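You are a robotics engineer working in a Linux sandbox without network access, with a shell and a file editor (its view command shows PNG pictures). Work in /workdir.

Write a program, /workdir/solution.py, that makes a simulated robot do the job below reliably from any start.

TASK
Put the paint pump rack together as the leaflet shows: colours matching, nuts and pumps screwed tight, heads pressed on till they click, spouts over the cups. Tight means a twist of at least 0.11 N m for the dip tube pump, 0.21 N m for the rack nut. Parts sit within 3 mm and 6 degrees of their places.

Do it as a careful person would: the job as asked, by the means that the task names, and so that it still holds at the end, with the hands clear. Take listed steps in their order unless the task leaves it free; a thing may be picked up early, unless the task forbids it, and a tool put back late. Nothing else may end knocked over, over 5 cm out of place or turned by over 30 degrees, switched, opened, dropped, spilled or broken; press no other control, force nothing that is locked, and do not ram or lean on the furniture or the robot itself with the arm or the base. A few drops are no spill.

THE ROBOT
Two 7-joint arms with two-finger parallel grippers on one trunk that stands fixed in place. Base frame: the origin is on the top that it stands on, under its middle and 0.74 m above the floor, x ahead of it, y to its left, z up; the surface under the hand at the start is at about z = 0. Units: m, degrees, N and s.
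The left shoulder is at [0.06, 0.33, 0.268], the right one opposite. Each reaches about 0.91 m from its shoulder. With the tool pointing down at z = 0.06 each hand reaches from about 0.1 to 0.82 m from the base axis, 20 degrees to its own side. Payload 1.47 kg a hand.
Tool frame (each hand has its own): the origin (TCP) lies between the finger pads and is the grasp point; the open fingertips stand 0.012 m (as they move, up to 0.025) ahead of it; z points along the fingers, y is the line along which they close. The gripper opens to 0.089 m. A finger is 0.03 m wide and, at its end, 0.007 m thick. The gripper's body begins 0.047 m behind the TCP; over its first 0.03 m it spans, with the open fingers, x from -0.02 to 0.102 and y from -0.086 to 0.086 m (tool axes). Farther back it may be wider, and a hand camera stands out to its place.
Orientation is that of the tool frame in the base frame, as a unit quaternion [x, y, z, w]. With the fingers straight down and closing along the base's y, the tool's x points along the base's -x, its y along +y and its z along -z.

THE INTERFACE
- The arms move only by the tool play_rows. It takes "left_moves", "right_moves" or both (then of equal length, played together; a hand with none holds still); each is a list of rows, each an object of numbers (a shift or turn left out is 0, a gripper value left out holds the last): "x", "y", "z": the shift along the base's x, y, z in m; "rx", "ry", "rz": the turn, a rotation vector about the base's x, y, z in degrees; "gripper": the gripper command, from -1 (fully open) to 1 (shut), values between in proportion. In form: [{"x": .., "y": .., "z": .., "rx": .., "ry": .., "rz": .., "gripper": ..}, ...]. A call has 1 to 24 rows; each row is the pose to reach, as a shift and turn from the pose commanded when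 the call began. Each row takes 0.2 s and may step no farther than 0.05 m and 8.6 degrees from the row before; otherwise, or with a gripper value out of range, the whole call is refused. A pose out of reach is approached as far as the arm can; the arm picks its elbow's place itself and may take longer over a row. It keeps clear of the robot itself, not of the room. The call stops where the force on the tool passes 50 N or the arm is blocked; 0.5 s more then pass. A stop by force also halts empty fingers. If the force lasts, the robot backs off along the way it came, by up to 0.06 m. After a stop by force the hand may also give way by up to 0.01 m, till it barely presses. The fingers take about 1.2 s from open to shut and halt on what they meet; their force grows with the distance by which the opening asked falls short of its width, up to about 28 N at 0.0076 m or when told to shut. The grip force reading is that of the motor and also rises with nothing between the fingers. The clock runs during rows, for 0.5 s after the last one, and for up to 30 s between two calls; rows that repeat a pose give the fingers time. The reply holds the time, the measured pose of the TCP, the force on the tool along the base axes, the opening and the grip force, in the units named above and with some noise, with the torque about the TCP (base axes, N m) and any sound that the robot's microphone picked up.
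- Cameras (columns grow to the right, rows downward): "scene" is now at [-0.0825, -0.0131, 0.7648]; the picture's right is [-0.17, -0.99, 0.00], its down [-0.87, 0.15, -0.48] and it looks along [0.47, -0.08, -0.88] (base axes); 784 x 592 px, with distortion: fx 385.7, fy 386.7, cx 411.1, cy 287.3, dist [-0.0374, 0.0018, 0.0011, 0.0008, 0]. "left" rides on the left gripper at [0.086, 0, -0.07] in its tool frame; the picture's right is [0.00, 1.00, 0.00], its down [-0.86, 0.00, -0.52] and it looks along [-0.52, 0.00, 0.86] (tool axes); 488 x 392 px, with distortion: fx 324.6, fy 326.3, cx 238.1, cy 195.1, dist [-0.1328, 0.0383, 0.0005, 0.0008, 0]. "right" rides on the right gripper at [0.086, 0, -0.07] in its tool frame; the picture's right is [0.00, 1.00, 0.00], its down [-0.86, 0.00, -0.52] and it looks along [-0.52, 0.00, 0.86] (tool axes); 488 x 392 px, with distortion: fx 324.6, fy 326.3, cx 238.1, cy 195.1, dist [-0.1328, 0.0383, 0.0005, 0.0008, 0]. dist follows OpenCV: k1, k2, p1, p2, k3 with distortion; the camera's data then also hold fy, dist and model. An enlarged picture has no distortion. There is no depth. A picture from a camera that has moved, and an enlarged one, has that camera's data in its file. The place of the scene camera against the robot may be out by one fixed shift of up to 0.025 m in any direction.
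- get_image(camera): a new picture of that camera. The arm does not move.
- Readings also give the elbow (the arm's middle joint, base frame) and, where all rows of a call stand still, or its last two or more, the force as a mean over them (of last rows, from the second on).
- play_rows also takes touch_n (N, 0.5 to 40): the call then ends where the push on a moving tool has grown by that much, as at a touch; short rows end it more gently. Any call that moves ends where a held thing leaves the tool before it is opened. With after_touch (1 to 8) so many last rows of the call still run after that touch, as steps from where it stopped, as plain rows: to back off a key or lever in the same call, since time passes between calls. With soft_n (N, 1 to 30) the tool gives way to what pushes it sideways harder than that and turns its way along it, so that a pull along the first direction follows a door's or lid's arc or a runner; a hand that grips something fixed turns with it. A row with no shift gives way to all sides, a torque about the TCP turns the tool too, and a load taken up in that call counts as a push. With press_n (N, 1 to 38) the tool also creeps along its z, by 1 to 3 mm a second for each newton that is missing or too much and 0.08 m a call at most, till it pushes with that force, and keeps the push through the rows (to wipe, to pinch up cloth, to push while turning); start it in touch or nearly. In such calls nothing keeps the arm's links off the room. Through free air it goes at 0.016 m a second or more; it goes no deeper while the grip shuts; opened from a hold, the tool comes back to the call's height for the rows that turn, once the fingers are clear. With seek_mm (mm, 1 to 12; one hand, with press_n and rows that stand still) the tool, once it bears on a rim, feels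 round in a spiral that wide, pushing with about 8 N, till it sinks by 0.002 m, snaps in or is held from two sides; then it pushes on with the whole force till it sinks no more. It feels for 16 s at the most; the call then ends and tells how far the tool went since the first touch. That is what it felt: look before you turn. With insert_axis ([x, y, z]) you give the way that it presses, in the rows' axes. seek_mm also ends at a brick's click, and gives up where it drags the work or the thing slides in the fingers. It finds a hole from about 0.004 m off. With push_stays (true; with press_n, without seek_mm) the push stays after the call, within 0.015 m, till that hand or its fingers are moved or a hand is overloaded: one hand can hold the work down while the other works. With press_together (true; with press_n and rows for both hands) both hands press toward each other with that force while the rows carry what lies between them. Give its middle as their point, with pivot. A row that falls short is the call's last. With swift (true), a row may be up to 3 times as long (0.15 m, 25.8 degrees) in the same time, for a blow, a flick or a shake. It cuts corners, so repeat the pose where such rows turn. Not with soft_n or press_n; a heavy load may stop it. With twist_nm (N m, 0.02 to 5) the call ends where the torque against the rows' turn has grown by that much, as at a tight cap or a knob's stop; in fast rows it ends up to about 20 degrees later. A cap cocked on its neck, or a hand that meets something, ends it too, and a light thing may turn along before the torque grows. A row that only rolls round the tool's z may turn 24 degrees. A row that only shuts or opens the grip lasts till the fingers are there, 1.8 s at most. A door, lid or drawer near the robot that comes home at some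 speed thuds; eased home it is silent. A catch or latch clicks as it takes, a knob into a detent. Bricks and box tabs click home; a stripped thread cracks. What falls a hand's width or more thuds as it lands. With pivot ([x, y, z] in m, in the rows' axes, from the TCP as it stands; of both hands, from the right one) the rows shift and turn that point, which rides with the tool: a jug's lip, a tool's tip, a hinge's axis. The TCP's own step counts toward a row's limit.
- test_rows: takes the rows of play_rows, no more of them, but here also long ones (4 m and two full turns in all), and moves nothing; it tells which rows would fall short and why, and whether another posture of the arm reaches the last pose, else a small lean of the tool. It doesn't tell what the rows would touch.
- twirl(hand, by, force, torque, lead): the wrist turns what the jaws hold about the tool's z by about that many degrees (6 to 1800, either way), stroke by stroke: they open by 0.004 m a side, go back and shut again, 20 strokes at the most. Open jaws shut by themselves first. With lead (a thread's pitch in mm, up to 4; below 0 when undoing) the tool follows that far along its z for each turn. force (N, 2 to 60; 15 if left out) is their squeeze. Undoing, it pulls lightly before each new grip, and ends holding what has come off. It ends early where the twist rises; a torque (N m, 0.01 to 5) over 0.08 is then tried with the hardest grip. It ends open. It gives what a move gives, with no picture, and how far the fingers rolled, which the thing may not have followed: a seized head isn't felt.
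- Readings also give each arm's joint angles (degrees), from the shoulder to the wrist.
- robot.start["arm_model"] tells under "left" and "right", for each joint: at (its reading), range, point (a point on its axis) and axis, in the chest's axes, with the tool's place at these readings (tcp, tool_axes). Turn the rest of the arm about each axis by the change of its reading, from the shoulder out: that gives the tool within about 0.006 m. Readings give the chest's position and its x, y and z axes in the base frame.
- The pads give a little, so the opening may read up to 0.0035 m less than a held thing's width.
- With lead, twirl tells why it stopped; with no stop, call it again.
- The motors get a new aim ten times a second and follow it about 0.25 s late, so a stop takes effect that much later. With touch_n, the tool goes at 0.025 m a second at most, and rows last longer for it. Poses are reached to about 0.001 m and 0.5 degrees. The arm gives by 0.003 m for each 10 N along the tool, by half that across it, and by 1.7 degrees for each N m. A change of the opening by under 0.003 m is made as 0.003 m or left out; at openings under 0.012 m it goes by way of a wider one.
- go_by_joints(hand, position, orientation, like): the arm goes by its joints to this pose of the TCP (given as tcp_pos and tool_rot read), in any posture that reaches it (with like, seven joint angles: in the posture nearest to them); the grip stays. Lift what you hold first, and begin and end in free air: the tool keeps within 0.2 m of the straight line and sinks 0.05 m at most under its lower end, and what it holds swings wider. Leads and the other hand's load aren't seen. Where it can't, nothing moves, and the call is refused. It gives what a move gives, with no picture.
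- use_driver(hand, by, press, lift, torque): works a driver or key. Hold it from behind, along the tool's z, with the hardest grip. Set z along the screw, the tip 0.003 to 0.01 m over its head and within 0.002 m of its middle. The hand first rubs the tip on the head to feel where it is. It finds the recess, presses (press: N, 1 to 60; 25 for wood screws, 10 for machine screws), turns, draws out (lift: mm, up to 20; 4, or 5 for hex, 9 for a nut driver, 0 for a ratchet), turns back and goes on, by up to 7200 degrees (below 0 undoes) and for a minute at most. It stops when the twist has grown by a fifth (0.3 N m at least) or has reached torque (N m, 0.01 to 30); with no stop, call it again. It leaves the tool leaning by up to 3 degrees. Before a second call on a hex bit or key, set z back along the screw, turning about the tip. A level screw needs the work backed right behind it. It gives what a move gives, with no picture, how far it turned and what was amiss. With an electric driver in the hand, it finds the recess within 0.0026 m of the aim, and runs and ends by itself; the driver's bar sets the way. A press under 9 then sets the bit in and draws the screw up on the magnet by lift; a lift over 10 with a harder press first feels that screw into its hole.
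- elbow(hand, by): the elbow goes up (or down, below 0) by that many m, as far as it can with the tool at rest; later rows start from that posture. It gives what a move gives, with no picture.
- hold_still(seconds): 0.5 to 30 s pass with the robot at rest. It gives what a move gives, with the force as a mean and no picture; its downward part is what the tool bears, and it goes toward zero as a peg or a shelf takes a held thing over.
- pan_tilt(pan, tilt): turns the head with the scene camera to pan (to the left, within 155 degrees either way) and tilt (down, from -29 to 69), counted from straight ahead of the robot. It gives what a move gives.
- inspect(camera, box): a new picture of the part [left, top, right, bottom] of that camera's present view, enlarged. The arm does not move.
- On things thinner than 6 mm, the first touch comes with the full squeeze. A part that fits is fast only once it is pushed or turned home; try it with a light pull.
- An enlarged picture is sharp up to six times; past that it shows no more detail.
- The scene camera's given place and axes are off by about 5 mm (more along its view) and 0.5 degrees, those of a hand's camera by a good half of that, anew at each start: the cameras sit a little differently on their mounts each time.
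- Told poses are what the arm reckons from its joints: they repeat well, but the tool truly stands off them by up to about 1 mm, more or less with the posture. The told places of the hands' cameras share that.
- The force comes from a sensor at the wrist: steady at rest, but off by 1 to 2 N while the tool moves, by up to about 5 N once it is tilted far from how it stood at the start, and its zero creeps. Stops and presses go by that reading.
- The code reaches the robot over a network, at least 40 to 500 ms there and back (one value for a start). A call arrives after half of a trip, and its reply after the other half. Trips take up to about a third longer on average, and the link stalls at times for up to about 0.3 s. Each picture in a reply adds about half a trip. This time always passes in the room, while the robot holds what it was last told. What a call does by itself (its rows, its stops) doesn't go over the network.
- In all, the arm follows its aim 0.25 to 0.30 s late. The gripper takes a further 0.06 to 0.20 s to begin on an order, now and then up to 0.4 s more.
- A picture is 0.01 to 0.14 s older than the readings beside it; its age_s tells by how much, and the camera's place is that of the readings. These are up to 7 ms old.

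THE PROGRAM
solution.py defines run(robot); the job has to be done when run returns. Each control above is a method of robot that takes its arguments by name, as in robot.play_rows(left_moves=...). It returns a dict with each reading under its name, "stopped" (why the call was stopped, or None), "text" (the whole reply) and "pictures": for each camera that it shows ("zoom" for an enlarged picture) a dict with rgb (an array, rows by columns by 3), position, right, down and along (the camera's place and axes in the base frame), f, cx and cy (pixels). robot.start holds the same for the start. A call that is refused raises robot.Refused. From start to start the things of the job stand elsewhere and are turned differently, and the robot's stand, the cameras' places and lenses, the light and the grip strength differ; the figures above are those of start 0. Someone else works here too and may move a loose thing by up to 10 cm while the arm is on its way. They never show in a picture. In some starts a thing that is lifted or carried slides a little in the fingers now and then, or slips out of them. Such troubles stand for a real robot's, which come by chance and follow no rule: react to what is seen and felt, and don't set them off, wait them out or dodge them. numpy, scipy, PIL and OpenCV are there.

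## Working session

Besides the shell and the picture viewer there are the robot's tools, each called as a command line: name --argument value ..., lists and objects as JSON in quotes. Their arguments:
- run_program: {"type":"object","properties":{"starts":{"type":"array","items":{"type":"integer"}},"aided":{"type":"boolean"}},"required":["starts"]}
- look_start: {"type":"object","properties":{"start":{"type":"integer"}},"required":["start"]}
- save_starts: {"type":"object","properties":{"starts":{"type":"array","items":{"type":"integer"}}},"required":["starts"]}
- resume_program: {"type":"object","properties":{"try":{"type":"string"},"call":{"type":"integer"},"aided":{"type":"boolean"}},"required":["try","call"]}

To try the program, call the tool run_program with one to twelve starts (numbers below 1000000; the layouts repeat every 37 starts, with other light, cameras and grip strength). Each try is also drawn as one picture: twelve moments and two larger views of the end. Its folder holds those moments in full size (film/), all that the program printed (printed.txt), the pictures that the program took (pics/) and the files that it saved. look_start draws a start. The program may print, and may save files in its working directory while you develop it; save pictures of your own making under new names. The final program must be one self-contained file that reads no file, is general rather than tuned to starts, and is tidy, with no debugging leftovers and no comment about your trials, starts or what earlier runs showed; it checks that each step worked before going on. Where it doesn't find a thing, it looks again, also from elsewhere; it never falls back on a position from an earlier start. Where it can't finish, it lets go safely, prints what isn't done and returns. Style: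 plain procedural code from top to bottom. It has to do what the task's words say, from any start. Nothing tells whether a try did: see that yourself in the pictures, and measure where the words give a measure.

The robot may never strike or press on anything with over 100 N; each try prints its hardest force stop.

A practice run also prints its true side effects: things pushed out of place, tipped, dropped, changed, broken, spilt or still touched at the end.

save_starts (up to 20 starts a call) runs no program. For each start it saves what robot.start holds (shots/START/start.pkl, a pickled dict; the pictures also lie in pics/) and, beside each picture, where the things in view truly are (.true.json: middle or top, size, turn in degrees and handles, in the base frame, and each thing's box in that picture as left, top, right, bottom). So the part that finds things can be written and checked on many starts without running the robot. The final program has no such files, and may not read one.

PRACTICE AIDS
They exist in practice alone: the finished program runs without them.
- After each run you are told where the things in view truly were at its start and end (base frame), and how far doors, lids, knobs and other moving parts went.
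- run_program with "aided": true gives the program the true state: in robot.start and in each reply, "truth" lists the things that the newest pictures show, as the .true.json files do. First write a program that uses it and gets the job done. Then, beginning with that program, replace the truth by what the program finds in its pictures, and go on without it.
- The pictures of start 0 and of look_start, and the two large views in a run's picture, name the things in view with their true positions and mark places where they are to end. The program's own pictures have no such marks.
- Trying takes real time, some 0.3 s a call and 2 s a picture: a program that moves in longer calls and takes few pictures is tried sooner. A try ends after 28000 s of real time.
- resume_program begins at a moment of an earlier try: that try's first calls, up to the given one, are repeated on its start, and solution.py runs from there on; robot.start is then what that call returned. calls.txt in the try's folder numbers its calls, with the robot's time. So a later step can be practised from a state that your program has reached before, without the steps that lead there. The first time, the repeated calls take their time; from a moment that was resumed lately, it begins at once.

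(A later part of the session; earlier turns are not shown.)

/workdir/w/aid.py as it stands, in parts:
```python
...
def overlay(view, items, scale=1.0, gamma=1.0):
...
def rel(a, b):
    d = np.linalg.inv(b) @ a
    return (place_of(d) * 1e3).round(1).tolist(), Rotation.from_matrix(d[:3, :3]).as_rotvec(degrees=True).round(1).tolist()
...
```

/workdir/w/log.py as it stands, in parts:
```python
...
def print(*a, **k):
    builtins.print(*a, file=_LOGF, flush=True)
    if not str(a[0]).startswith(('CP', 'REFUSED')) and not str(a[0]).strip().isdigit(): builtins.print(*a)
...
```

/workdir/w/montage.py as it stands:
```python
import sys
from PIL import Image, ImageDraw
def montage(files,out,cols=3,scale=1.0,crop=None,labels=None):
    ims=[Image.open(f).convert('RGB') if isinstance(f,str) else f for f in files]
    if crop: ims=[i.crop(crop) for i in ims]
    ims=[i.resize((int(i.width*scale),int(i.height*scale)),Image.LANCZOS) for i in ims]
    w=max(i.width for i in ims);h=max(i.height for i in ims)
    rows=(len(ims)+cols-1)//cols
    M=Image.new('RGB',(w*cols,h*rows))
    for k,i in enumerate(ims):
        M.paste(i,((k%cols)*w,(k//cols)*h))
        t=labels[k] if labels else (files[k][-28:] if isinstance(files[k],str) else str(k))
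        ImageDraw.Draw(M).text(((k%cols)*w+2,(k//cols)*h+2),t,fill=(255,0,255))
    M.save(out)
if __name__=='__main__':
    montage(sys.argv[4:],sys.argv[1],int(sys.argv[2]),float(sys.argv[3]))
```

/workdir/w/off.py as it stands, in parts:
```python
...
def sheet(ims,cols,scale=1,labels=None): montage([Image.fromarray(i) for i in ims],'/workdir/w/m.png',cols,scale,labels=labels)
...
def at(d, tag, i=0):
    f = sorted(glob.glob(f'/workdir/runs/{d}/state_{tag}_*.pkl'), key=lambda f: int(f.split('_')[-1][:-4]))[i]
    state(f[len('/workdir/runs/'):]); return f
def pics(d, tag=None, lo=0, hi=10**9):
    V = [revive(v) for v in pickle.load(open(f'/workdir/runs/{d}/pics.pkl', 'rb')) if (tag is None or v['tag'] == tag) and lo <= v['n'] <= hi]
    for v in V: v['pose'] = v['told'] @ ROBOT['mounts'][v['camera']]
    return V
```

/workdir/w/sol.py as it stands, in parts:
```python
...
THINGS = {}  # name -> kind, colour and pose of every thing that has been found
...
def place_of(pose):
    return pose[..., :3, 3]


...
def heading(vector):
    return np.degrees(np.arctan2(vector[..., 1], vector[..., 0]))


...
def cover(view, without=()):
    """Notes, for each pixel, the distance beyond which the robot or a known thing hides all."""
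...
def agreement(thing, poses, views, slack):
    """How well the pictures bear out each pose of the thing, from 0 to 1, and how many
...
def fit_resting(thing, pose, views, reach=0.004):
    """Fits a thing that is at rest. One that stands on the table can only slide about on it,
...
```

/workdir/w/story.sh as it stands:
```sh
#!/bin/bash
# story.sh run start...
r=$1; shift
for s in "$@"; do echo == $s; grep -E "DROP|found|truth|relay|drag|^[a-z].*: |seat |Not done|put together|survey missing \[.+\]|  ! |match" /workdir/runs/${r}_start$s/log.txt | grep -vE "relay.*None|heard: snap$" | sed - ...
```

run_program --starts '[414,420,421,424,425,426,429,430,432,434]'

```text
start 414: the program ran to its end; ended at 4301 s after 1618 calls; force stops 0; side effects: none; picture: runs/043_start414/film.png
truly, at the start (base frame, m): pump rack base middle [0.388, 0.247, 0.066], turned -89.0 degrees; square bottle middle [0.532, 0.7, 0.061], turned 115.0 degrees; square bottle middle [0.493, 0.593, 0.061], turned 82.0 degrees; drip cup middle [0.263, 0.694, 0.02], turned 128.0 degrees; square bottle middle [0.316, 0.533, 0.061], turned 178.0 degrees; drip cup middle [0.364, 0.463, 0.02], turned 86.0 degrees; neck plate middle [0.273, 0.261, 0.004], turned -92.0 degrees; dip tube pump middle [0.099, 0.12, 0.019], turned 115.0 degrees; pump head middle [0.15, -0.068, 0.014], turned -55.0 degrees; dip tube pump middle [0.537, -0.152, 0.015], turned -37.0 degrees; pump head middle [0.12, 0.216, 0.014], turned 75.0 degrees; dip tube pump middle [0.308, -0.168, 0.015], turned 139.0 degrees; pump head middle [0.339, -0.019, 0.014], turned 23.0 degrees; rack nut middle [0.464, 0.507, 0.01], turned 52.0 degrees; rack nut middle [0.165, 0.069, 0.01], turned 110.0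 degrees; drying stand middle [0.43, -0.055, 0.054], turned -89.0 degrees
truly, at the end (base frame, m): pump rack base middle [0.389, 0.245, 0.066], turned -89.0 degrees; square bottle middle [0.412, 0.33, 0.078], turned 0.0 degrees; drip cup middle [0.354, 0.33, 0.037], turned -57.0 degrees; square bottle middle [0.413, 0.245, 0.078], turned 1.0 degrees; drip cup middle [0.355, 0.244, 0.037], turned 39.0 degrees; square bottle middle [0.413, 0.16, 0.078], turned 91.0 degrees; drip cup middle [0.356, 0.159, 0.037], turned -154.0 degrees; neck plate middle [0.413, 0.244, 0.118], turned -89.0 degrees; dip tube pump middle [0.412, 0.33, 0.102], turned 166.0 degrees; pump head middle [0.389, 0.331, 0.174], turned -90.0 degrees; dip tube pump middle [0.413, 0.245, 0.102], turned 162.0 degrees; pump head middle [0.39, 0.245, 0.175], turned -89.0 degrees; dip tube pump middle [0.413, 0.16, 0.102], turned 152.0 degrees; pump head middle [0.39, 0.16, 0.174], turned -89.0 degrees; rack nut middle [0.411, 0.395, 0.132], turned -106.0 degrees; rack nut middle [0.414, 0.095, 0.132], turned 19.0 degrees
plate: the plate is not between the fingers as it should be
nut 2: the nut 2 is not between the fingers as it should be
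red pump: the red pump cannot be put there as it is held
blue pump: the blue pump or the rack keeps shifting
blue head: the blue head is not between the fingers as it should be
The rack is put together.

start 420: the program ran to its end; ended at 2044 s after 963 calls; force stops 0; side effects: none; picture: runs/043_start420/film.png
truly, at the start (base frame, m): pump rack base middle [0.424, 0.039, 0.066], turned -91.0 degrees; square bottle middle [0.555, 0.555, 0.061], turned 150.0 degrees; drip cup middle [0.322, 0.491, 0.02], turned 159.0 degrees; square bottle middle [0.365, 0.327, 0.061], turned -8.0 degrees; drip cup middle [0.185, 0.351, 0.02], turned 123.0 degrees; square bottle middle [0.242, 0.523, 0.061], turned -93.0 degrees; drip cup middle [0.572, 0.451, 0.02], turned -59.0 degrees; neck plate middle [0.171, 0.042, 0.004], turned 116.0 degrees; dip tube pump middle [0.531, -0.266, 0.019], turned -30.0 degrees; pump head middle [0.309, -0.316, 0.014], turned 5.0 degrees; dip tube pump middle [0.52, -0.384, 0.015], turned 101.0 degrees; pump head middle [0.301, -0.446, 0.014], turned -92.0 degrees; dip tube pump middle [0.374, -0.218, 0.019], turned 5.0 degrees; pump head middle [0.105, -0.19, 0.014], turned -174.0 degrees; rack nut middle [0.499, 0.391, 0.01], turned -68.0 degrees; rack nut middle [0.222, -0.157, 0.01], turned -138.0 degrees
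truly, at the end (base frame, m): pump rack base middle [0.424, 0.039, 0.066], turned -91.0 degrees; square bottle middle [0.449, 0.124, 0.078], turned 179.0 degrees; drip cup middle [0.39, 0.039, 0.037], turned -52.0 degrees; square bottle middle [0.449, 0.039, 0.078], turned 0.0 degrees; drip cup middle [0.39, -0.045, 0.037], turned -73.0 degrees; square bottle middle [0.448, -0.046, 0.078], turned 179.0 degrees; drip cup middle [0.391, 0.124, 0.037], turned -119.0 degrees; neck plate middle [0.449, 0.039, 0.118], turned 89.0 degrees; dip tube pump middle [0.449, 0.124, 0.102], turned 63.0 degrees; pump head middle [0.426, 0.123, 0.173], turned -88.0 degrees; dip tube pump middle [0.449, 0.039, 0.102], turned 6.0 degrees; pump head middle [0.425, 0.039, 0.174], turned -90.0 degrees; dip tube pump middle [0.448, -0.046, 0.102], turned -61.0 degrees; pump head middle [0.425, -0.046, 0.174], turned -92.0 degrees; rack nut middle [0.45, 0.189, 0.132], turned 35.0 degrees; rack nut middle [0.447, -0.111, 0.132], turned 11.0 degrees
The rack is put together.

start 421: the program ran to its end; ended at 1582 s after 861 calls; force stops 0; side effects: none; picture: runs/043_start421/film.png
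truly, at the start (base frame, m): pump rack base middle [0.362, 0.113, 0.066], turned -90.0 degrees; square bottle middle [0.412, 0.495, 0.061], turned -46.0 degrees; drip cup middle [0.285, 0.574, 0.02], turned 92.0 degrees; drip cup middle [0.419, 0.41, 0.02], turned 134.0 degrees; square bottle middle [0.181, 0.327, 0.061], turned 136.0 degrees; drip cup middle [0.323, 0.413, 0.02], turned 126.0 degrees; neck plate middle [0.219, 0.022, 0.004], turned -90.0 degrees; dip tube pump middle [0.579, -0.246, 0.019], turned 5.0 degrees; pump head middle [0.276, -0.251, 0.014], turned -115.0 degrees; dip tube pump middle [0.576, -0.333, 0.015], turned -48.0 degrees; pump head middle [0.1, 0.095, 0.014], turned 115.0 degrees; dip tube pump middle [0.349, -0.363, 0.015], turned -57.0 degrees; pump head middle [0.319, -0.158, 0.014], turned -19.0 degrees; rack nut middle [0.092, -0.063, 0.01], turned -111.0 degrees; drying stand middle [0.481, -0.25, 0.054], turned -108.0 degrees; leaflet middle [0.607, 0.155, 0.133], turned -86.0 degrees
truly, at the end (base frame, m): pump rack base middle [0.361, 0.113, 0.066], turned -90.0 degrees; square bottle middle [0.385, 0.198, 0.078], turned -178.0 degrees; drip cup middle [0.326, 0.198, 0.037], turned -132.0 degrees; square bottle middle [0.385, 0.113, 0.078], turned 91.0 degrees; drip cup middle [0.327, 0.113, 0.037], turned -47.0 degrees; square bottle middle [0.385, 0.028, 0.078], turned 91.0 degrees; drip cup middle [0.327, 0.028, 0.037], turned -69.0 degrees; neck plate middle [0.386, 0.113, 0.118], turned -90.0 degrees; dip tube pump middle [0.385, 0.198, 0.102], turned -87.0 degrees; pump head middle [0.362, 0.198, 0.173], turned -90.0 degrees; dip tube pump middle [0.385, 0.113, 0.102], turned 98.0 degrees; pump head middle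 [0.362, 0.113, 0.173], turned -90.0 degrees; dip tube pump middle [0.385, 0.028, 0.102], turned 79.0 degrees; pump head middle [0.362, 0.028, 0.174], turned -90.0 degrees; rack nut middle [0.385, 0.263, 0.132], turned 57.0 degrees; rack nut middle [0.386, -0.037, 0.132], turned 38.0 degrees
blue bottle: the fingers do not get round the blue bottle
The rack is put together.

start 424: the program ran to its end; ended at 1709 s after 820 calls; force stops 0; side effects: none; picture: runs/043_start424/film.png
truly, at the start (base frame, m): pump rack base middle [0.394, 0.045, 0.066], turned -93.0 degrees; square bottle middle [0.582, 0.388, 0.061], turned -16.0 degrees; drip cup middle [0.326, 0.432, 0.02], turned 159.0 degrees; square bottle middle [0.225, 0.233, 0.061], turned 120.0 degrees; drip cup middle [0.27, 0.364, 0.02], turned 172.0 degrees; square bottle middle [0.398, 0.525, 0.061], turned 60.0 degrees; drip cup middle [0.463, 0.319, 0.02], turned -170.0 degrees; neck plate middle [0.275, -0.023, 0.004], turned -89.0 degrees; dip tube pump middle [0.135, -0.157, 0.019], turned -156.0 degrees; pump head middle [0.32, -0.322, 0.014], turned -93.0 degrees; dip tube pump middle [0.313, -0.2, 0.015], turned -57.0 degrees; pump head middle [0.219, -0.392, 0.014], turned -101.0 degrees; dip tube pump middle [0.177, -0.249, 0.015], turned -21.0 degrees; pump head middle [0.275, -0.272, 0.014], turned -90.0 degrees; rack nut middle [0.4, 0.291, 0.01], turned 56.0 degrees; rack nut middle [0.117, 0.016, 0.01], turned -128.0 degrees
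truly, at the end (base frame, m): pump rack base middle [0.394, 0.044, 0.066], turned -93.0 degrees; square bottle middle [0.421, 0.128, 0.078], turned -93.0 degrees; drip cup middle [0.36, 0.045, 0.037], turned -38.0 degrees; square bottle middle [0.418, 0.043, 0.078], turned 177.0 degrees; drip cup middle [0.364, 0.131, 0.037], turned 140.0 degrees; square bottle middle [0.414, -0.042, 0.078], turned -91.0 degrees; drip cup middle [0.356, -0.04, 0.037], turned 8.0 degrees; neck plate middle [0.419, 0.043, 0.118], turned -93.0 degrees; dip tube pump middle [0.421, 0.128, 0.102], turned -121.0 degrees; pump head middle [0.398, 0.129, 0.174], turned -94.0 degrees; dip tube pump middle [0.418, 0.043, 0.102], turned -20.0 degrees; pump head middle [0.395, 0.044, 0.173], turned -93.0 degrees; dip tube pump middle [0.414, -0.042, 0.102], turned 96.0 degrees; pump head middle [0.391, -0.041, 0.173], turned -93.0 degrees; rack nut middle [0.425, 0.193, 0.132], turned -173.0 degrees; rack nut middle [0.411, -0.107, 0.132], turned -36.0 degrees
The rack is put together.

start 425: the program ran to its end; ended at 1696 s after 795 calls; force stops 0; side effects: none; picture: runs/043_start425/film.png
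truly, at the start (base frame, m): pump rack base middle [0.411, -0.054, 0.066], turned -87.0 degrees; square bottle middle [0.331, 0.363, 0.061], turned -5.0 degrees; drip cup middle [0.136, 0.267, 0.02], turned -18.0 degrees; square bottle middle [0.347, 0.252, 0.061], turned 54.0 degrees; drip cup middle [0.208, 0.214, 0.02], turned -156.0 degrees; square bottle middle [0.237, 0.385, 0.061], turned -117.0 degrees; drip cup middle [0.46, 0.198, 0.02], turned 146.0 degrees; neck plate middle [0.279, -0.057, 0.004], turned -92.0 degrees; dip tube pump middle [0.577, -0.432, 0.019], turned 137.0 degrees; pump head middle [0.2, -0.317, 0.014], turned 177.0 degrees; dip tube pump middle [0.347, -0.445, 0.015], turned -139.0 degrees; pump head middle [0.172, -0.129, 0.014], turned -14.0 degrees; rack nut middle [0.301, 0.176, 0.01], turned -13.0 degrees; rack nut middle [0.208, -0.04, 0.01], turned -154.0 degrees; drying stand middle [0.442, -0.41, 0.054], turned -97.0 degrees; leaflet middle [0.61, 0.04, 0.133], turned -90.0 degrees
truly, at the end (base frame, m): pump rack base middle [0.411, -0.054, 0.066], turned -87.0 degrees; square bottle middle [0.43, 0.032, 0.078], turned -87.0 degrees; drip cup middle [0.377, -0.056, 0.037], turned -152.0 degrees; square bottle middle [0.434, -0.053, 0.078], turned 3.0 degrees; drip cup middle [0.372, 0.029, 0.037], turned -49.0 degrees; square bottle middle [0.439, -0.138, 0.078], turned -177.0 degrees; drip cup middle [0.381, -0.141, 0.037], turned 29.0 degrees; neck plate middle [0.435, -0.053, 0.118], turned -87.0 degrees; dip tube pump middle [0.43, 0.032, 0.102], turned -120.0 degrees; pump head middle [0.407, 0.031, 0.173], turned -87.0 degrees; dip tube pump middle [0.434, -0.053, 0.102], turned -172.0 degrees; pump head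 middle [0.411, -0.054, 0.175], turned -88.0 degrees; dip tube pump middle [0.439, -0.138, 0.102], turned -154.0 degrees; pump head middle [0.416, -0.139, 0.174], turned -87.0 degrees; rack nut middle [0.442, -0.203, 0.132], turned 64.0 degrees; rack nut middle [0.428, 0.097, 0.132], turned 39.0 degrees
The rack is put together.

start 426: the program ran to its end; ended at 1906 s after 922 calls; force stops 0; side effects: none; picture: runs/043_start426/film.png
truly, at the start (base frame, m): pump rack base middle [0.362, 0.12, 0.066], turned -83.0 degrees; square bottle middle [0.457, 0.564, 0.061], turned 78.0 degrees; drip cup middle [0.245, 0.587, 0.02], turned -180.0 degrees; square bottle middle [0.458, 0.403, 0.061], turned 8.0 degrees; square bottle middle [0.293, 0.462, 0.061], turned -40.0 degrees; drip cup middle [0.301, 0.367, 0.02], turned 151.0 degrees; neck plate middle [0.185, 0.146, 0.004], turned -75.0 degrees; dip tube pump middle [0.319, -0.379, 0.019], turned -46.0 degrees; pump head middle [0.501, -0.203, 0.014], turned 81.0 degrees; dip tube pump middle [0.24, -0.196, 0.019], turned 15.0 degrees; pump head middle [0.262, -0.283, 0.014], turned 54.0 degrees; dip tube pump middle [0.098, -0.123, 0.015], turned 23.0 degrees; pump head middle [0.063, -0.232, 0.014], turned -65.0 degrees; rack nut middle [0.211, 0.36, 0.01], turned 123.0 degrees; rack nut middle [0.259, -0.375, 0.01], turned 99.0 degrees; drying stand middle [0.372, -0.242, 0.054], turned -92.0 degrees
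truly, at the end (base frame, m): pump rack base middle [0.362, 0.12, 0.066], turned -83.0 degrees; square bottle middle [0.376, 0.208, 0.078], turned 7.0 degrees; drip cup middle [0.318, 0.201, 0.037], turned -41.0 degrees; square bottle middle [0.385, 0.124, 0.078], turned -83.0 degrees; drip cup middle [0.327, 0.116, 0.037], turned -117.0 degrees; square bottle middle [0.396, 0.039, 0.078], turned -82.0 degrees; drip cup middle [0.338, 0.032, 0.037], turned -21.0 degrees; neck plate middle [0.386, 0.124, 0.118], turned -83.0 degrees; dip tube pump middle [0.376, 0.208, 0.102], turned 90.0 degrees; pump head middle [0.353, 0.205, 0.174], turned -83.0 degrees; dip tube pump middle [0.385, 0.124, 0.102], turned 126.0 degrees; pump head middle [0.362, 0.121, 0.174], turned -84.0 degrees; dip tube pump middle [0.396, 0.039, 0.102], turned -37.0 degrees; pump head middle [0.373, 0.036, 0.174], turned -83.0 degrees; rack nut middle [0.403, -0.026, 0.132], turned 115.0 degrees; rack nut middle [0.368, 0.272, 0.132], turned 6.0 degrees
cup 3: the cup 3 is not between the fingers as it should be
The rack is put together.

start 429: the program ran to its end; ended at 1628 s after 829 calls; force stops 0; side effects: none; picture: runs/043_start429/film.png
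truly, at the start (base frame, m): pump rack base middle [0.397, -0.243, 0.066], turned -87.0 degrees; square bottle middle [0.534, -0.002, 0.061], turned -68.0 degrees; drip cup middle [0.385, 0.173, 0.02], turned 57.0 degrees; square bottle middle [0.466, 0.17, 0.061], turned -27.0 degrees; drip cup middle [0.433, -0.005, 0.02], turned -79.0 degrees; square bottle middle [0.139, 0.004, 0.061], turned -50.0 degrees; drip cup middle [0.36, 0.045, 0.02], turned -158.0 degrees; neck plate middle [0.21, -0.316, 0.004], turned 89.0 degrees; dip tube pump middle [0.299, -0.322, 0.015], turned 42.0 degrees; pump head middle [0.313, -0.6, 0.014], turned 156.0 degrees; dip tube pump middle [0.293, -0.431, 0.015], turned 6.0 degrees; dip tube pump middle [0.544, -0.59, 0.015], turned -63.0 degrees; rack nut middle [0.247, 0.088, 0.01], turned 85.0 degrees; rack nut middle [0.525, -0.675, 0.01], turned 96.0 degrees; drying stand middle [0.424, -0.565, 0.054], turned -90.0 degrees; leaflet middle [0.619, -0.304, 0.133], turned -86.0 degrees
truly, at the end (base frame, m): pump rack base middle [0.396, -0.243, 0.066], turned -87.0 degrees; square bottle middle [0.415, -0.156, 0.078], turned -177.0 degrees; drip cup middle [0.362, -0.245, 0.037], turned -91.0 degrees; square bottle middle [0.42, -0.242, 0.078], turned 3.0 degrees; drip cup middle [0.357, -0.16, 0.037], turned 56.0 degrees; square bottle middle [0.424, -0.327, 0.078], turned -176.0 degrees; drip cup middle [0.366, -0.33, 0.037], turned 55.0 degrees; neck plate middle [0.42, -0.242, 0.118], turned 93.0 degrees; dip tube pump middle [0.415, -0.156, 0.102], turned -95.0 degrees; pump head middle [0.392, -0.158, 0.173], turned -87.0 degrees; dip tube pump middle [0.42, -0.242, 0.102], turned -56.0 degrees; pump head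 middle [0.397, -0.243, 0.173], turned -87.0 degrees; dip tube pump middle [0.424, -0.327, 0.102], turned 167.0 degrees; pump head middle [0.401, -0.328, 0.174], turned -87.0 degrees; rack nut middle [0.412, -0.092, 0.132], turned 163.0 degrees; rack nut middle [0.427, -0.392, 0.132], turned -123.0 degrees
The rack is put together.

start 430: the program ran to its end; ended at 1710 s after 881 calls; force stops 0; side effects: none; picture: runs/043_start430/film.png
truly, at the start (base frame, m): pump rack base middle [0.426, 0.058, 0.066], turned -93.0 degrees; square bottle middle [0.396, 0.4, 0.061], turned -65.0 degrees; drip cup middle [0.175, 0.24, 0.02], turned -102.0 degrees; square bottle middle [0.213, 0.319, 0.061], turned 141.0 degrees; drip cup middle [0.526, 0.347, 0.02], turned -124.0 degrees; square bottle middle [0.243, 0.514, 0.061], turned 114.0 degrees; drip cup middle [0.431, 0.287, 0.02], turned -84.0 degrees; neck plate middle [0.264, 0.05, 0.004], turned -90.0 degrees; dip tube pump middle [0.308, -0.137, 0.019], turned -38.0 degrees; pump head middle [0.518, -0.431, 0.014], turned 66.0 degrees; dip tube pump middle [0.228, -0.38, 0.015], turned -161.0 degrees; pump head middle [0.622, -0.205, 0.014], turned -5.0 degrees; dip tube pump middle [0.197, -0.269, 0.015], turned -27.0 degrees; pump head middle [0.189, 0.083, 0.014], turned 16.0 degrees; rack nut middle [0.298, 0.27, 0.01], turned -29.0 degrees; rack nut middle [0.171, -0.202, 0.01], turned 72.0 degrees
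truly, at the end (base frame, m): pump rack base middle [0.426, 0.058, 0.066], turned -93.0 degrees; square bottle middle [0.454, 0.142, 0.078], turned 178.0 degrees; drip cup middle [0.392, 0.06, 0.037], turned 46.0 degrees; square bottle middle [0.45, 0.057, 0.078], turned 87.0 degrees; drip cup middle [0.388, -0.025, 0.037], turned 50.0 degrees; square bottle middle [0.445, -0.028, 0.078], turned -3.0 degrees; drip cup middle [0.397, 0.145, 0.037], turned -79.0 degrees; neck plate middle [0.45, 0.057, 0.118], turned -93.0 degrees; dip tube pump middle [0.454, 0.142, 0.102], turned -61.0 degrees; pump head middle [0.431, 0.143, 0.174], turned -93.0 degrees; dip tube pump middle [0.45, 0.057, 0.102], turned 155.0 degrees; pump head middle [0.426, 0.058, 0.173], turned -93.0 degrees; dip tube pump middle [0.445, -0.028, 0.102], turned -135.0 degrees; pump head middle [0.422, -0.027, 0.174], turned -93.0 degrees; rack nut middle [0.442, -0.093, 0.132], turned 16.0 degrees; rack nut middle [0.457, 0.207, 0.132], turned -128.0 degrees
blue pump: the fingers do not get round the blue pump
blue pump: the right hand falls short of its aim
blue pump: the left hand falls short of its aim
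The rack is put together.

start 432: the program ran to its end; ended at 1382 s after 512 calls; force stops 0; side effects: none; picture: runs/043_start432/film.png
truly, at the start (base frame, m): pump rack base middle [0.386, -0.264, 0.066], turned -91.0 degrees; square bottle middle [0.35, 0.202, 0.061], turned -90.0 degrees; drip cup middle [0.271, 0.071, 0.02], turned -126.0 degrees; square bottle middle [0.469, -0.028, 0.061], turned 159.0 degrees; drip cup middle [0.376, 0.024, 0.02], turned 22.0 degrees; square bottle middle [0.597, 0.19, 0.061], turned 104.0 degrees; drip cup middle [0.254, -0.18, 0.02], turned 41.0 degrees; neck plate middle [0.147, -0.023, 0.004], turned -86.0 degrees; dip tube pump middle [0.194, -0.686, 0.019], turned 33.0 degrees; pump head middle [0.262, -0.752, 0.014], turned 91.0 degrees; dip tube pump middle [0.262, -0.304, 0.02], turned 137.0 degrees; pump head middle [0.563, -0.564, 0.014], turned 66.0 degrees; rack nut middle [0.257, -0.03, 0.01], turned -110.0 degrees; rack nut middle [0.171, -0.265, 0.01], turned 93.0 degrees; drying stand middle [0.424, -0.565, 0.054], turned -90.0 degrees; leaflet middle [0.669, -0.234, 0.133], turned -93.0 degrees
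truly, at the end (base frame, m): pump rack base middle [0.386, -0.264, 0.066], turned -91.0 degrees; square bottle middle [0.412, -0.179, 0.078], turned 178.0 degrees; drip cup middle [0.271, 0.071, 0.02], turned -126.0 degrees; square bottle middle [0.41, -0.265, 0.078], turned 89.0 degrees; drip cup middle [0.376, 0.024, 0.02], turned 22.0 degrees; square bottle middle [0.759, 0.16, 0.026], turned -171.0 degrees; drip cup middle [0.254, -0.18, 0.02], turned 41.0 degrees; neck plate middle [0.147, -0.023, 0.004], turned -86.0 degrees; dip tube pump middle [0.215, -0.578, 0.015], turned -32.0 degrees; pump head middle [0.247, -0.519, 0.014], turned -129.0 degrees; dip tube pump middle [0.262, -0.304, 0.02], turned 132.0 degrees; pump head middle [0.563, -0.564, 0.014], turned 66.0 degrees; rack nut middle [0.257, -0.03, 0.01], turned -110.0 degrees; rack nut middle [0.171, -0.265, 0.01], turned 93.0 degrees
blue bottle: the right arm was stopped: stopped (right hand): the held thing left the tool; the commanded pose is now the measured one
blue bottle: there is no way to take hold of the blue bottle
blue bottle: there is no way to take hold of the blue bottle
blue bottle: there is no way to take hold of the blue bottle
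blue bottle: there is no way to take hold of the blue bottle
blue bottle: there is no way to take hold of the blue bottle
blue bottle: there is no way to take hold of the blue bottle
blue bottle: there is no way to take hold of the blue bottle
blue bottle: there is no way to take hold of the blue bottle
blue bottle: there is no way to take hold of the blue bottle
Not done: blue bottle, plate, nut 1, nut 2, red pump, yellow pump, blue pump, cup 1, cup 2, cup 3, red head, yellow head, blue head.

start 434: the program ran to its end; ended at 1730 s after 872 calls; force stops 0; side effects: none; picture: runs/043_start434/film.png
truly, at the start (base frame, m): pump rack base middle [0.422, 0.141, 0.066], turned -95.0 degrees; square bottle middle [0.513, 0.536, 0.061], turned 103.0 degrees; drip cup middle [0.434, 0.379, 0.02], turned -5.0 degrees; square bottle middle [0.351, 0.525, 0.061], turned 0.0 degrees; drip cup middle [0.356, 0.622, 0.02], turned 4.0 degrees; neck plate middle [0.278, 0.182, 0.004], turned -85.0 degrees; dip tube pump middle [0.356, -0.291, 0.019], turned -1.0 degrees; pump head middle [0.206, -0.074, 0.014], turned 35.0 degrees; dip tube pump middle [0.438, -0.328, 0.015], turned -99.0 degrees; pump head middle [0.094, -0.104, 0.014], turned -111.0 degrees; dip tube pump middle [0.311, -0.195, 0.015], turned -90.0 degrees; pump head middle [0.136, 0.092, 0.014], turned -116.0 degrees; rack nut middle [0.186, 0.189, 0.01], turned 173.0 degrees; rack nut middle [0.489, -0.159, 0.01], turned -20.0 degrees; leaflet middle [0.65, 0.08, 0.133], turned -93.0 degrees; drying stand middle [0.402, -0.171, 0.054], turned -96.0 degrees
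truly, at the end (base frame, m): pump rack base middle [0.423, 0.141, 0.066], turned -94.0 degrees; square bottle middle [0.454, 0.224, 0.078], turned -3.0 degrees; drip cup middle [0.39, 0.143, 0.037], turned 32.0 degrees; square bottle middle [0.447, 0.139, 0.078], turned -3.0 degrees; drip cup middle [0.383, 0.058, 0.037], turned 140.0 degrees; square bottle middle [0.441, 0.054, 0.078], turned -4.0 degrees; drip cup middle [0.396, 0.228, 0.037], turned -60.0 degrees; neck plate middle [0.448, 0.139, 0.118], turned -94.0 degrees; dip tube pump middle [0.454, 0.224, 0.102], turned -148.0 degrees; pump head middle [0.431, 0.226, 0.173], turned -94.0 degrees; dip tube pump middle [0.447, 0.139, 0.102], turned -78.0 degrees; pump head middle [0.424, 0.141, 0.174], turned -94.0 degrees; dip tube pump middle [0.441, 0.054, 0.102], turned 48.0 degrees; pump head middle [0.418, 0.056, 0.174], turned -94.0 degrees; rack nut middle [0.436, -0.01, 0.132], turned -134.0 degrees; rack nut middle [0.459, 0.289, 0.132], turned 139.0 degrees
yellow bottle: the left arm was stopped: stopped (left hand): the held thing left the tool; the commanded pose is now the measured one
The rack is put together.
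```

```bash
cd /workdir/w; ./story.sh 043 432 | grep -v match | head -30; ./brief.sh 043 421 430 | cut -c1-150; grep -h -A4 "CP yellow_head" ../runs/043_start425/log.txt | head -0; for s in 414 425; do awk '/CP yellow_head/,/seat yellow head/' ../runs/043_start$s/log.txt | tail -6 | cut -c1-150; done
```

```text
== 432
 235 SEAT red bottle
 286 SEAT yellow bottle
 351 found blue bottle [0.597 0.19 0. ] [-0. 0. 1.]
 412 found blue bottle [0.597 0.19 0. ] [-0. -0. 1.]
 488 found blue bottle [0.597 0.19 0. ] [-0. 0. 1.]
 558 found blue bottle [0.597 0.19 0. ] [-0. 0. 1.]
 622 found blue bottle [0.597 0.19 0. ] [0. 0. 1.]
 683 found blue bottle [0.597 0.19 0. ] [ 0. -0. 1.]
REFUSED go_by_joints it found no way there; nothing moved
REFUSED go_by_joints it found no way there; nothing moved
 731 ! go_by_joints heard: thud | stopped (right hand): the held thing left the tool
blue bottle: the right arm was stopped: stopped (right hand): the held thing left the tool
 780 found blue bottle [0.768 0.1 0.027] [-0.15 0.99 -0.02]
 780 drag blue bottle None
 844 found blue bottle [0.768 0.1 0.027] [-0.14 0.99 -0.02]
blue bottle: there is no way to take hold of the blue bottle
 858 drag blue bottle None
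 909 found blue bottle [0.768 0.1 0.026] [-0.15 0.99 -0.02]
blue bottle: there is no way to take hold of the blue bottle
 922 drag blue bottle None
 972 found blue bottle [0.768 0.1 0.027] [-0.15 0.99 -0.02]
blue bottle: there is no way to take hold of the blue bottle
 986 drag blue bottle None
 1037 found blue bottle [0.768 0.1 0.027] [-0.15 0.99 -0.02]
blue bottle: there is no way to take hold of the blue bottle
 1051 drag blue bottle None
 1104 found blue bottle [0.768 0.1 0.027] [-0.15 0.99 -0.02]
blue bottle: there is no way to take hold of the blue bottle
 1118 drag blue bottle None
== 421
blue_bottle@148  258 ! play_rows right hand out of reach, approached as far as the arm can: row 1 (row 1: the arm would meet the robot's body; short b
blue_bottle@148  259 ! play_rows right hand out of reach, approached as far as the arm can: row 1 (row 1: the arm would meet the robot's body; short b
blue_bottle@148 blue bottle: the fingers do not get round the blue bottle
nut_1@234  349 plan nut 1 None
nut_1@234  349 plan nut 1 relay z 0.000 tilt 0 ('left', 1.2, 0.014, 0.03, 'lean', 30)
red_pump@357  803 plan red pump None
red_pump@357  803 plan red pump relay z 0.019 tilt 90 ('right', 3.2, 0.014, 0.038, 'lean', 105, 'way', [0.03, 0.0, 0.03])
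red_pump@357  842 hold 0.41 ([-0.4, 1.2, -1.2], [5.2, 3.0, 0.0]) w 0.0384
yellow_head@720  1421 plan yellow head None
yellow_head@720  1421 plan yellow head relay z 0.000 tilt 0 ('right', 1.1, 0.014, 0.029, 'lean', 15)
blue_head@807 The rack is put together.
== 430
plate@187  339 hold 0.28 ([0.1, -0.1, -0.1], [0.1, -0.1, 0.0]) w 0.0467
red_pump@320  819 hold 0.51 ([-0.2, 1.3, -2.9], [-4.2, -1.3, 0.0]) w 0.0373
yellow_pump@380  926 match blue pump 2 0.55 ([0.172, -0.276, 0.019], 80)
yellow_pump@380  926 recheck blue pump True ([8.2, -15.2, -0.8], [-5.1, 12.4, -152.6])
blue_pump@441  1060 plan blue pump ('left', 12.2, 0.007, 0.038, 'lean', 75)
blue_pump@441  1078 ! play_rows left hand out of reach, approached as far as the arm can: row 1 (row 1: the arm would meet the robot's body; short by 
blue_pump@441 blue pump: the fingers do not get round the blue pump
blue_pump@455  1080 plan blue pump None
blue_pump@455  1080 plan blue pump relay z 0.019 tilt 90 ('right', 1.9, 0.014, 0.038, 'lean', 120)
blue_pump@455  1100 ! play_rows right hand out of reach, approached as far as the arm can: row 3 (row 3: the arm would meet the robot's body; short by
blue_pump@455  1101 ! play_rows right hand out of reach, approached as far as the arm can: row 1 (row 1: the arm would meet the robot's body; short by
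blue_pump@455  1103 ! play_rows right hand out of reach, approached as far as the arm can: row 1 (row 1: the arm would meet the robot's body; short by
blue_pump@455  1104 ! play_rows right hand out of reach, approached as far as the arm can: row 1 (row 1: the arm would meet the robot's body; short by
blue_pump@455  1104 ! play_rows right hand out of reach, approached as far as the arm can: row 1 (row 1: the arm would meet the robot's body; short by
blue_pump@455 blue pump: the right hand falls short of its aim
blue_pump@472  1108 plan blue pump None
blue_pump@472  1108 plan blue pump relay z 0.019 tilt 90 ('left', 3.3, 0.014, 0.038, 'lean', 105)
blue_pump@472  1132 ! play_rows left hand out of reach, approached as far as the arm can: row 3 (row 3: the arm would meet the robot's body; short by 
blue_pump@472  1133 ! play_rows left hand out of reach, approached as far as the arm can: row 1 (row 1: the arm would meet the robot's body; short by 
blue_pump@472  1134 ! play_rows left hand out of reach, approached as far as the arm can: row 1 (row 1: the arm would meet the robot's body; short by 
blue_pump@472  1135 ! play_rows left hand out of reach, approached as far as the arm can: row 1 (row 1: the arm would meet the robot's body; short by 
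blue_pump@472  1136 ! play_rows left hand out of reach, approached as far as the arm can: row 1 (row 1: the arm would meet the robot's body; short by 
blue_pump@472 blue pump: the left hand falls short of its aim
blue_pump@489  1139 plan blue pump None
blue_pump@489  1139 plan blue pump relay z 0.019 tilt 90 ('right', 4.6, 0.014, 0.038, 'lean', 105)
cup_3@643  1454 hold 0.46 ([-7.8, 1.4, -2.1], [1.3, 3.2, -0.1]) w 0.0381
cup_3@643  1456 hold 0.58 ([5.4, 1.1, 3.1], [1.1, -2.0, -0.0]) w 0.0381
yellow_head@742  1541 plan yellow head None
yellow_head@742  1541 plan yellow head relay z 0.000 tilt 0 ('right', 2.5, 0.014, 0.029, 'lean', 45)
blue_head@830 The rack is put together.
  3951   hold 0.70 ([-0.1, 0.0, 0.4], [-0.1, 0.2, -0.2]) w 0.0283
  3971   ! play_rows heard: snap
  3971   push True [0.6, -0.0, 9.4] F [-0.4, -1.7, 12.2]
  3971   push True [0.6, -0.0, 9.4] F [-0.4, -1.7, 12.2]
  3972   stem_enters True [0.7, 0.1, -9.5] F [3.9, -1.9, 3.2] w 0.0283  snap
  3976   seat yellow head ([0.1, 0.1, -0.7], [-0.2, 0.1, 0.4]) score 0.75 seen 2.27
  1587   hold 0.74 ([-0.5, -0.1, 0.1], [0.0, 0.3, 0.0]) w 0.0285
  1605   ! play_rows heard: snap
  1605   push True [0.3, -0.0, 9.8] F [0.5, 1.7, 14.4]
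  1605   push True [0.3, -0.0, 9.8] F [0.5, 1.7, 14.4]
  1608   stem_enters True [1.2, -0.4, -9.5] F [-0.1, 0.7, 2.3] w 0.0285  snap
  1611   seat yellow head ([0.7, -0.1, -0.5], [-0.1, 0.4, -0.2]) score 0.75 seen 2.30
```

View /workdir/runs/043_start432/film.png

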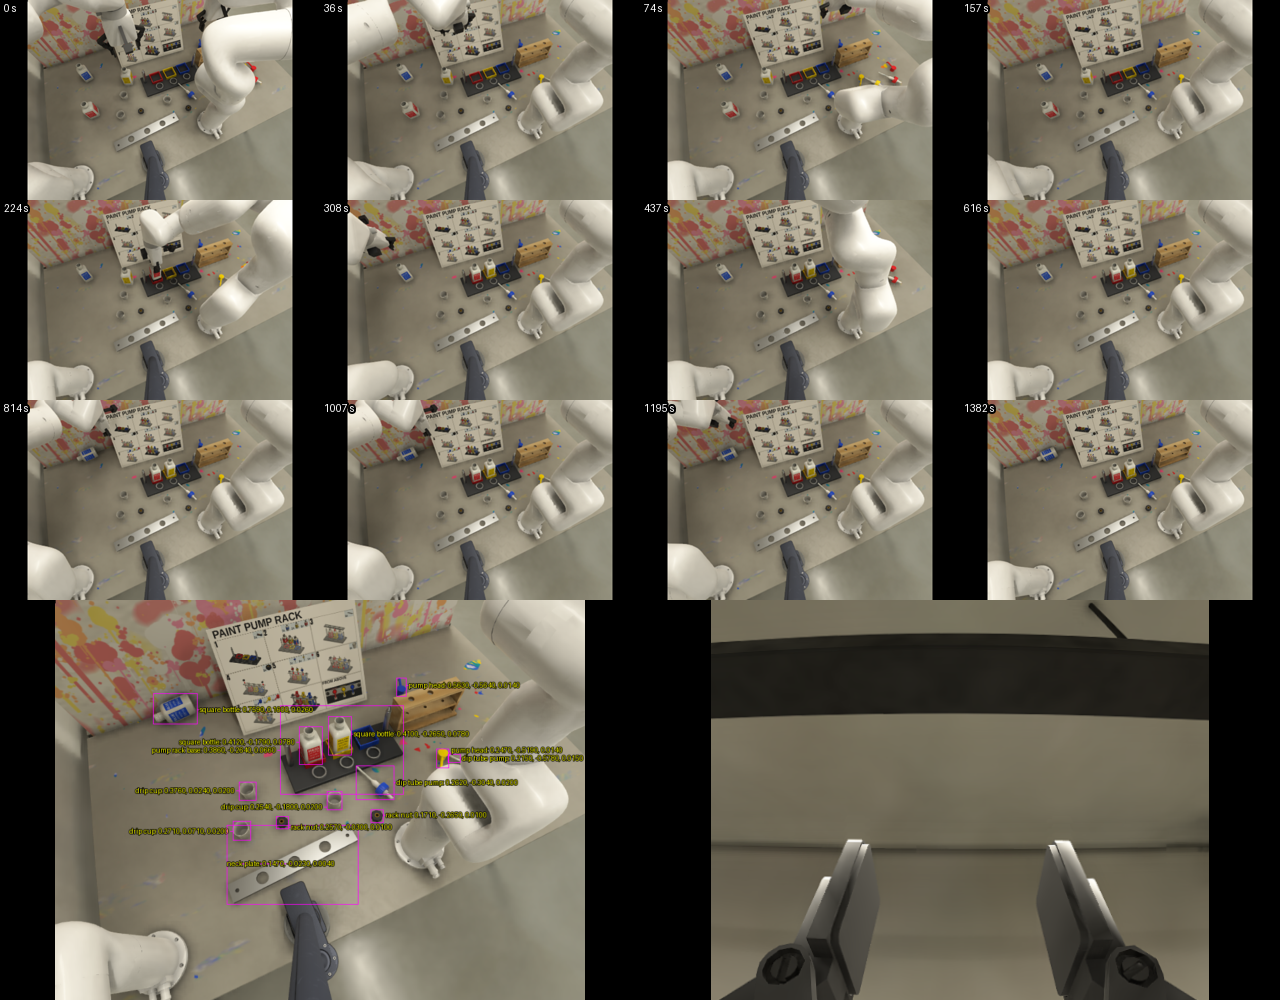

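```bash
cd /workdir/w; grep -A16 "CP blue_bottle" ../runs/043_start432/log.txt | head -22 | cut -c1-150; cat > t1.py <<'EOF'
exec(open('off.py').read())
f=at('043_start432','blue_bottle',0); c=int(f.split('_')[-1][:-4])
V=pics('043_start432',None,c,c+14)
print([(v['camera'],v['n']) for v in V])
t=THINGS['blue bottle']; print(place_of(t['pose']), heading(t['pose'][:3,0]))
for v in V: cover(v,('blue bottle',)); print(agreement(t,t['pose'][None],[v],0.0006))
print(agreement(t,t['pose'][None],V[:2],0.0006))
p=fit_resting(t,t['pose'],V[:2],0.003); print(rel(p,t['pose']),agreement(t,p[None],V[:2],0.0006))
sheet([overlay(v,[(t,t['pose'])],500/v['rgb'].shape[1]) for v in V[:2]],2)
EOF
python3 t1.py
```

```text
CP blue_bottle 146 t 285.6 real 759
   286  plan blue bottle  ('left', 2.2, 0.014, 0.052, 'lean', 24, 'way', [0.0, 0.0, 0.03]) cpu 1.1
   301    match blue bottle 2 0.08 ([0.596, 0.19, 0.0], 0)
   301   recheck blue bottle False ([0.0, 0.0, -0.0], [-0.0, -0.0, -0.0])
   301   find blue bottle
   317    match blue bottle 4 0.79 ([0.597, 0.19, 0.0], 0)
   351    match blue bottle 3 0.81 ([0.597, 0.19, 0.0], 0)
   351   found blue bottle [0.597 0.19  0.   ] [-0.  0.  1.]
   351  plan blue bottle  ('left', 2.2, 0.014, 0.052, 'lean', 24, 'way', [0.0, 0.0, 0.03]) cpu 0.7
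   363    match blue bottle 2 0.08 ([0.596, 0.19, 0.0], 0)
   363   recheck blue bottle False ([0.0, -0.0, 0.0], [-0.0, -0.0, 0.0])
   363   find blue bottle
   379    match blue bottle 4 0.79 ([0.597, 0.19, 0.0], 0)
   412    match blue bottle 3 0.81 ([0.597, 0.19, 0.0], 0)
   412   found blue bottle [0.597 0.19  0.   ] [-0. -0.  1.]
   412  plan blue bottle  ('right', 2.3, 0.014, 0.052, 'lean', 24, 'way', [0.0, 0.0, 0.03]) cpu 0.8
   430    match blue bottle 2 0.08 ([0.597, 0.19, 0.0], 0)
--
CP blue_bottle 355 t 780.4 real 1225
   780  plan blue bottle  None cpu 0.1
   780  plan blue bottle relay z 0.000 tilt 0 None cpu 0.9
   780  plan blue bottle relay z 0.018 tilt 0 None cpu 1.0
[('scene', 146), ('left', 152), ('scene', 153), ('left', 155), ('left', 157), ('left', 159)]
[0.597 0.19  0.   ] 14.127439198524938
(array([0.]), array([0.]))
(array([0.1249]), array([0.4375]))
(array([0.]), array([0.]))
(array([0.1239]), array([0.5]))
(array([0.1277]), array([0.4375]))
(array([0.667]), array([0.7917]))
(array([0.1249]), array([0.4375]))
([-1.0, -0.4, 0.0], [0.0, 0.0, -0.1]) (array([0.1179]), array([0.4375]))
```

View /workdir/w/m.png

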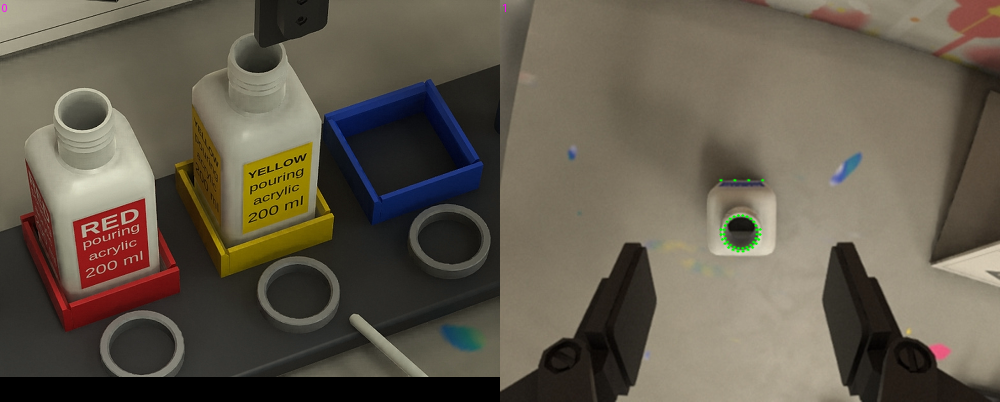

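```bash
cd /workdir/w; ./brief.sh 043 414 | grep -v " match " | cut -c1-135 | awk '{k=$1 $3 $4 $5 $6; if (c[k]++<2) print}' | head -75
```

```text
== 414
plate@182  406 hold 0.21 ([0.1, 0.0, 0.4], [-0.2, 0.1, 0.0]) w 0.0473
plate@182  413 ! play_rows stopped in row 4 (right hand): the held thing left the tool; the commanded pose is now the measured one
plate@182 plate: the plate is not between the fingers as it should be
recover@207  418 find plate
recover@207  870 found plate [0.416 0.248 0.131] [0.43 0.06 0.9 ]
plate@352  870 plan plate None
plate@352  870 plan plate relay z 0.000 tilt 0 None
plate@352  870 plan plate relay z 0.018 tilt 0 None
plate@352  870 drag plate ('right', array([0.08 , 0.005, 0. ]))
plate@352  931 find plate
plate@352  1122 found plate [0.418 0.248 0.132] [0.41 0.01 0.91]
plate@352  1122 plan plate None
plate@352  1122 drag plate ('left', array([0.117, 0.077, 0. ]))
plate@352  1171 find plate
plate@352  1628 found plate [0.418 0.247 0.13 ] [0.24 0. 0.97]
plate@352  1655 recheck plate True ([1.1, 0.3, 1.4], [0.1, -9.0, -0.1])
plate@352  1676 hold 0.30 ([0.4, -0.4, -0.3], [-0.2, -0.6, -0.0]) w 0.0473
nut_1@610  1734 hold 0.67 ([0.8, 0.0, 3.2], [-0.1, -0.4, 0.0]) w 0.0283
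nut_1@610  1742 hold 0.65 ([0.6, 0.1, 3.0], [-0.0, -0.5, 0.0]) w 0.0283
nut_2@657  1953 ! play_rows stopped in row 1 (left hand): the held thing left the tool; the commanded pose is now the measured one
nut_2@657 nut 2: the nut 2 is not between the fingers as it should be
recover@673  1958 find nut 2
recover@673  2032 found nut 2 [0.457 0.508 0. ] [0. 0. 1.]
recover@673  2032 recheck red pump True ([1.2, -4.9, 1.0], [-4.9, -1.4, 0.1])
red_pump@752  2267 plan red pump ('right', 10.7, 0.014, 0.038, 'lean', 75)
red_pump@752  2284 recheck red pump True ([3.6, 5.6, -1.0], [3.9, -1.3, -1.0])
red_pump@752  2284 plan red pump ('right', 9.9, 0.014, 0.038, 'lean', 75)
red_pump@752  2318 recheck rack False ([0.0, 0.0, 0.0], [0.0, -0.0, 0.0])
red_pump@752  2318 find rack
red_pump@752  2383 found rack [ 0.413 0.245 -0. ] [-0. -0. 1.]
red_pump@752  2405 recheck rack False ([0.0, 0.0, 0.0], [0.0, 0.0, 0.0])
red_pump@752  2405 find rack
red_pump@752  2466 found rack [ 0.413 0.245 -0. ] [ 0. -0. 1.]
red_pump@752  2490 hold 0.52 ([1.2, 0.2, 5.2], [-0.1, -8.8, 0.1]) w 0.0367
red_pump@752 red pump: the red pump cannot be put there as it is held
yellow_pump@928  2762 plan yellow pump ('right', 10.4, 0.014, 0.038, 'lean', 75)
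blue_pump@991  2977 recheck rack False ([0.0, 0.0, 0.0], [0.0, -0.0, -0.0])
blue_pump@991  2977 find rack
blue_pump@991  3047 found rack [ 0.413 0.245 -0. ] [-0. -0. 1.]
blue_pump@991  3069 recheck rack False ([0.0, 0.0, 0.0], [-0.0, 0.0, -0.0])
blue_pump@991  3069 find rack
blue_pump@991  3135 found rack [ 0.413 0.245 -0. ] [ 0. -0. 1.]
blue_pump@991  3158 recheck rack False ([-0.0, 0.0, 0.0], [0.0, 0.0, 0.0])
blue_pump@991  3242 hold 0.49 ([1.6, 2.4, 0.8], [-3.9, 2.2, -0.0]) w 0.0367
blue_pump@991 blue pump: the blue pump or the rack keeps shifting
blue_pump@1126  3396 hold 0.54 ([-2.0, -2.3, -2.0], [-2.6, 2.1, -0.2]) w 0.0372
red_head@1288  3767 seat red head ([0.6, -0.4, 0.2], [-2.8, -0.8, -0.7]) score 0.69 seen 2.22
yellow_head@1334  3767 plan yellow head None
yellow_head@1334  3767 plan yellow head relay z 0.000 tilt 0 ('right', 2.5, 0.014, 0.029, 'lean', 15)
yellow_head@1334  3826 plan yellow head None
yellow_head@1334  3826 plan yellow head relay z 0.000 tilt 0 ('left', 0.6, 0.014, 0.029, 'lean', 15)
blue_head@1441  4017 ! play_rows stopped in row 4 (right hand): the held thing left the tool; the commanded pose is now the measured on
blue_head@1441 blue head: the blue head is not between the fingers as it should be
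recover@1462  4022 find blue head
recover@1462  4099 found blue head [0.29 0.052 0.013] [0.66 0.75 0.08]
blue_head@1506  4132 plan blue head None
blue_head@1506  4132 plan blue head relay z 0.000 tilt 0 None
blue_head@1506  4132 plan blue head relay z 0.018 tilt 0 None
blue_head@1506  4195 recheck blue head True ([-0.9, 5.3, -4.5], [-25.0, 1.5, 6.7])
blue_head@1506 The rack is put together.
```

```bash
cd /workdir/w; grep -n -B3 -A1 "recheck rack False" ../runs/043_start414/log.txt | head -8 | cut -c1-150; cat > t1.py <<'EOF'
exec(open('off.py').read())
f=at('043_start414','red_pump',0); c=int(f.split('_')[-1][:-4])
V=pics('043_start414',None,c,c+50)
V=[v for v in V if v['held']][:2]
print([(v['camera'],v['n']) for v in V])
t=THINGS['rack']
for v in V: cover(v,('rack',)); print(agreement(t,t['pose'][None],[v],0.0006))
p=fit_resting(t,t['pose'],V[:2],0.003); print(rel(p,t['pose']),agreement(t,p[None],V[:2],0.0006))
sheet([overlay(v,[(t,t['pose'])],600/v['rgb'].shape[1]) for v in V[:2]],2)
EOF
python3 t1.py
```

```text
111-  2297   recheck red pump True ([-2.0, 0.0, -0.1], [-0.0, 0.4, 0.0])
112-  2318   hold 0.48 ([0.7, 0.0, 0.1], [-0.8, -0.6, 0.1]) w 0.0376
113-  2318    match rack 2 0.11 ([0.346, 0.156, -0.0], 0)
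114:  2318   recheck rack False ([0.0, 0.0, 0.0], [0.0, -0.0, 0.0])
115-  2318   find rack
--
122-REFUSED go_by_joints it found no way there; nothing moved
123-  2405   hold 0.53 ([0.7, 0.2, 0.2], [0.8, -0.3, -0.1]) w 0.0367
[('right', 780), ('scene', 781)]
(array([0.]), array([0.]))
(array([0.2521]), array([0.8833]))
([-0.6, 0.4, -0.0], [0.0, -0.0, 0.1]) (array([0.2771]), array([0.8833]))
```

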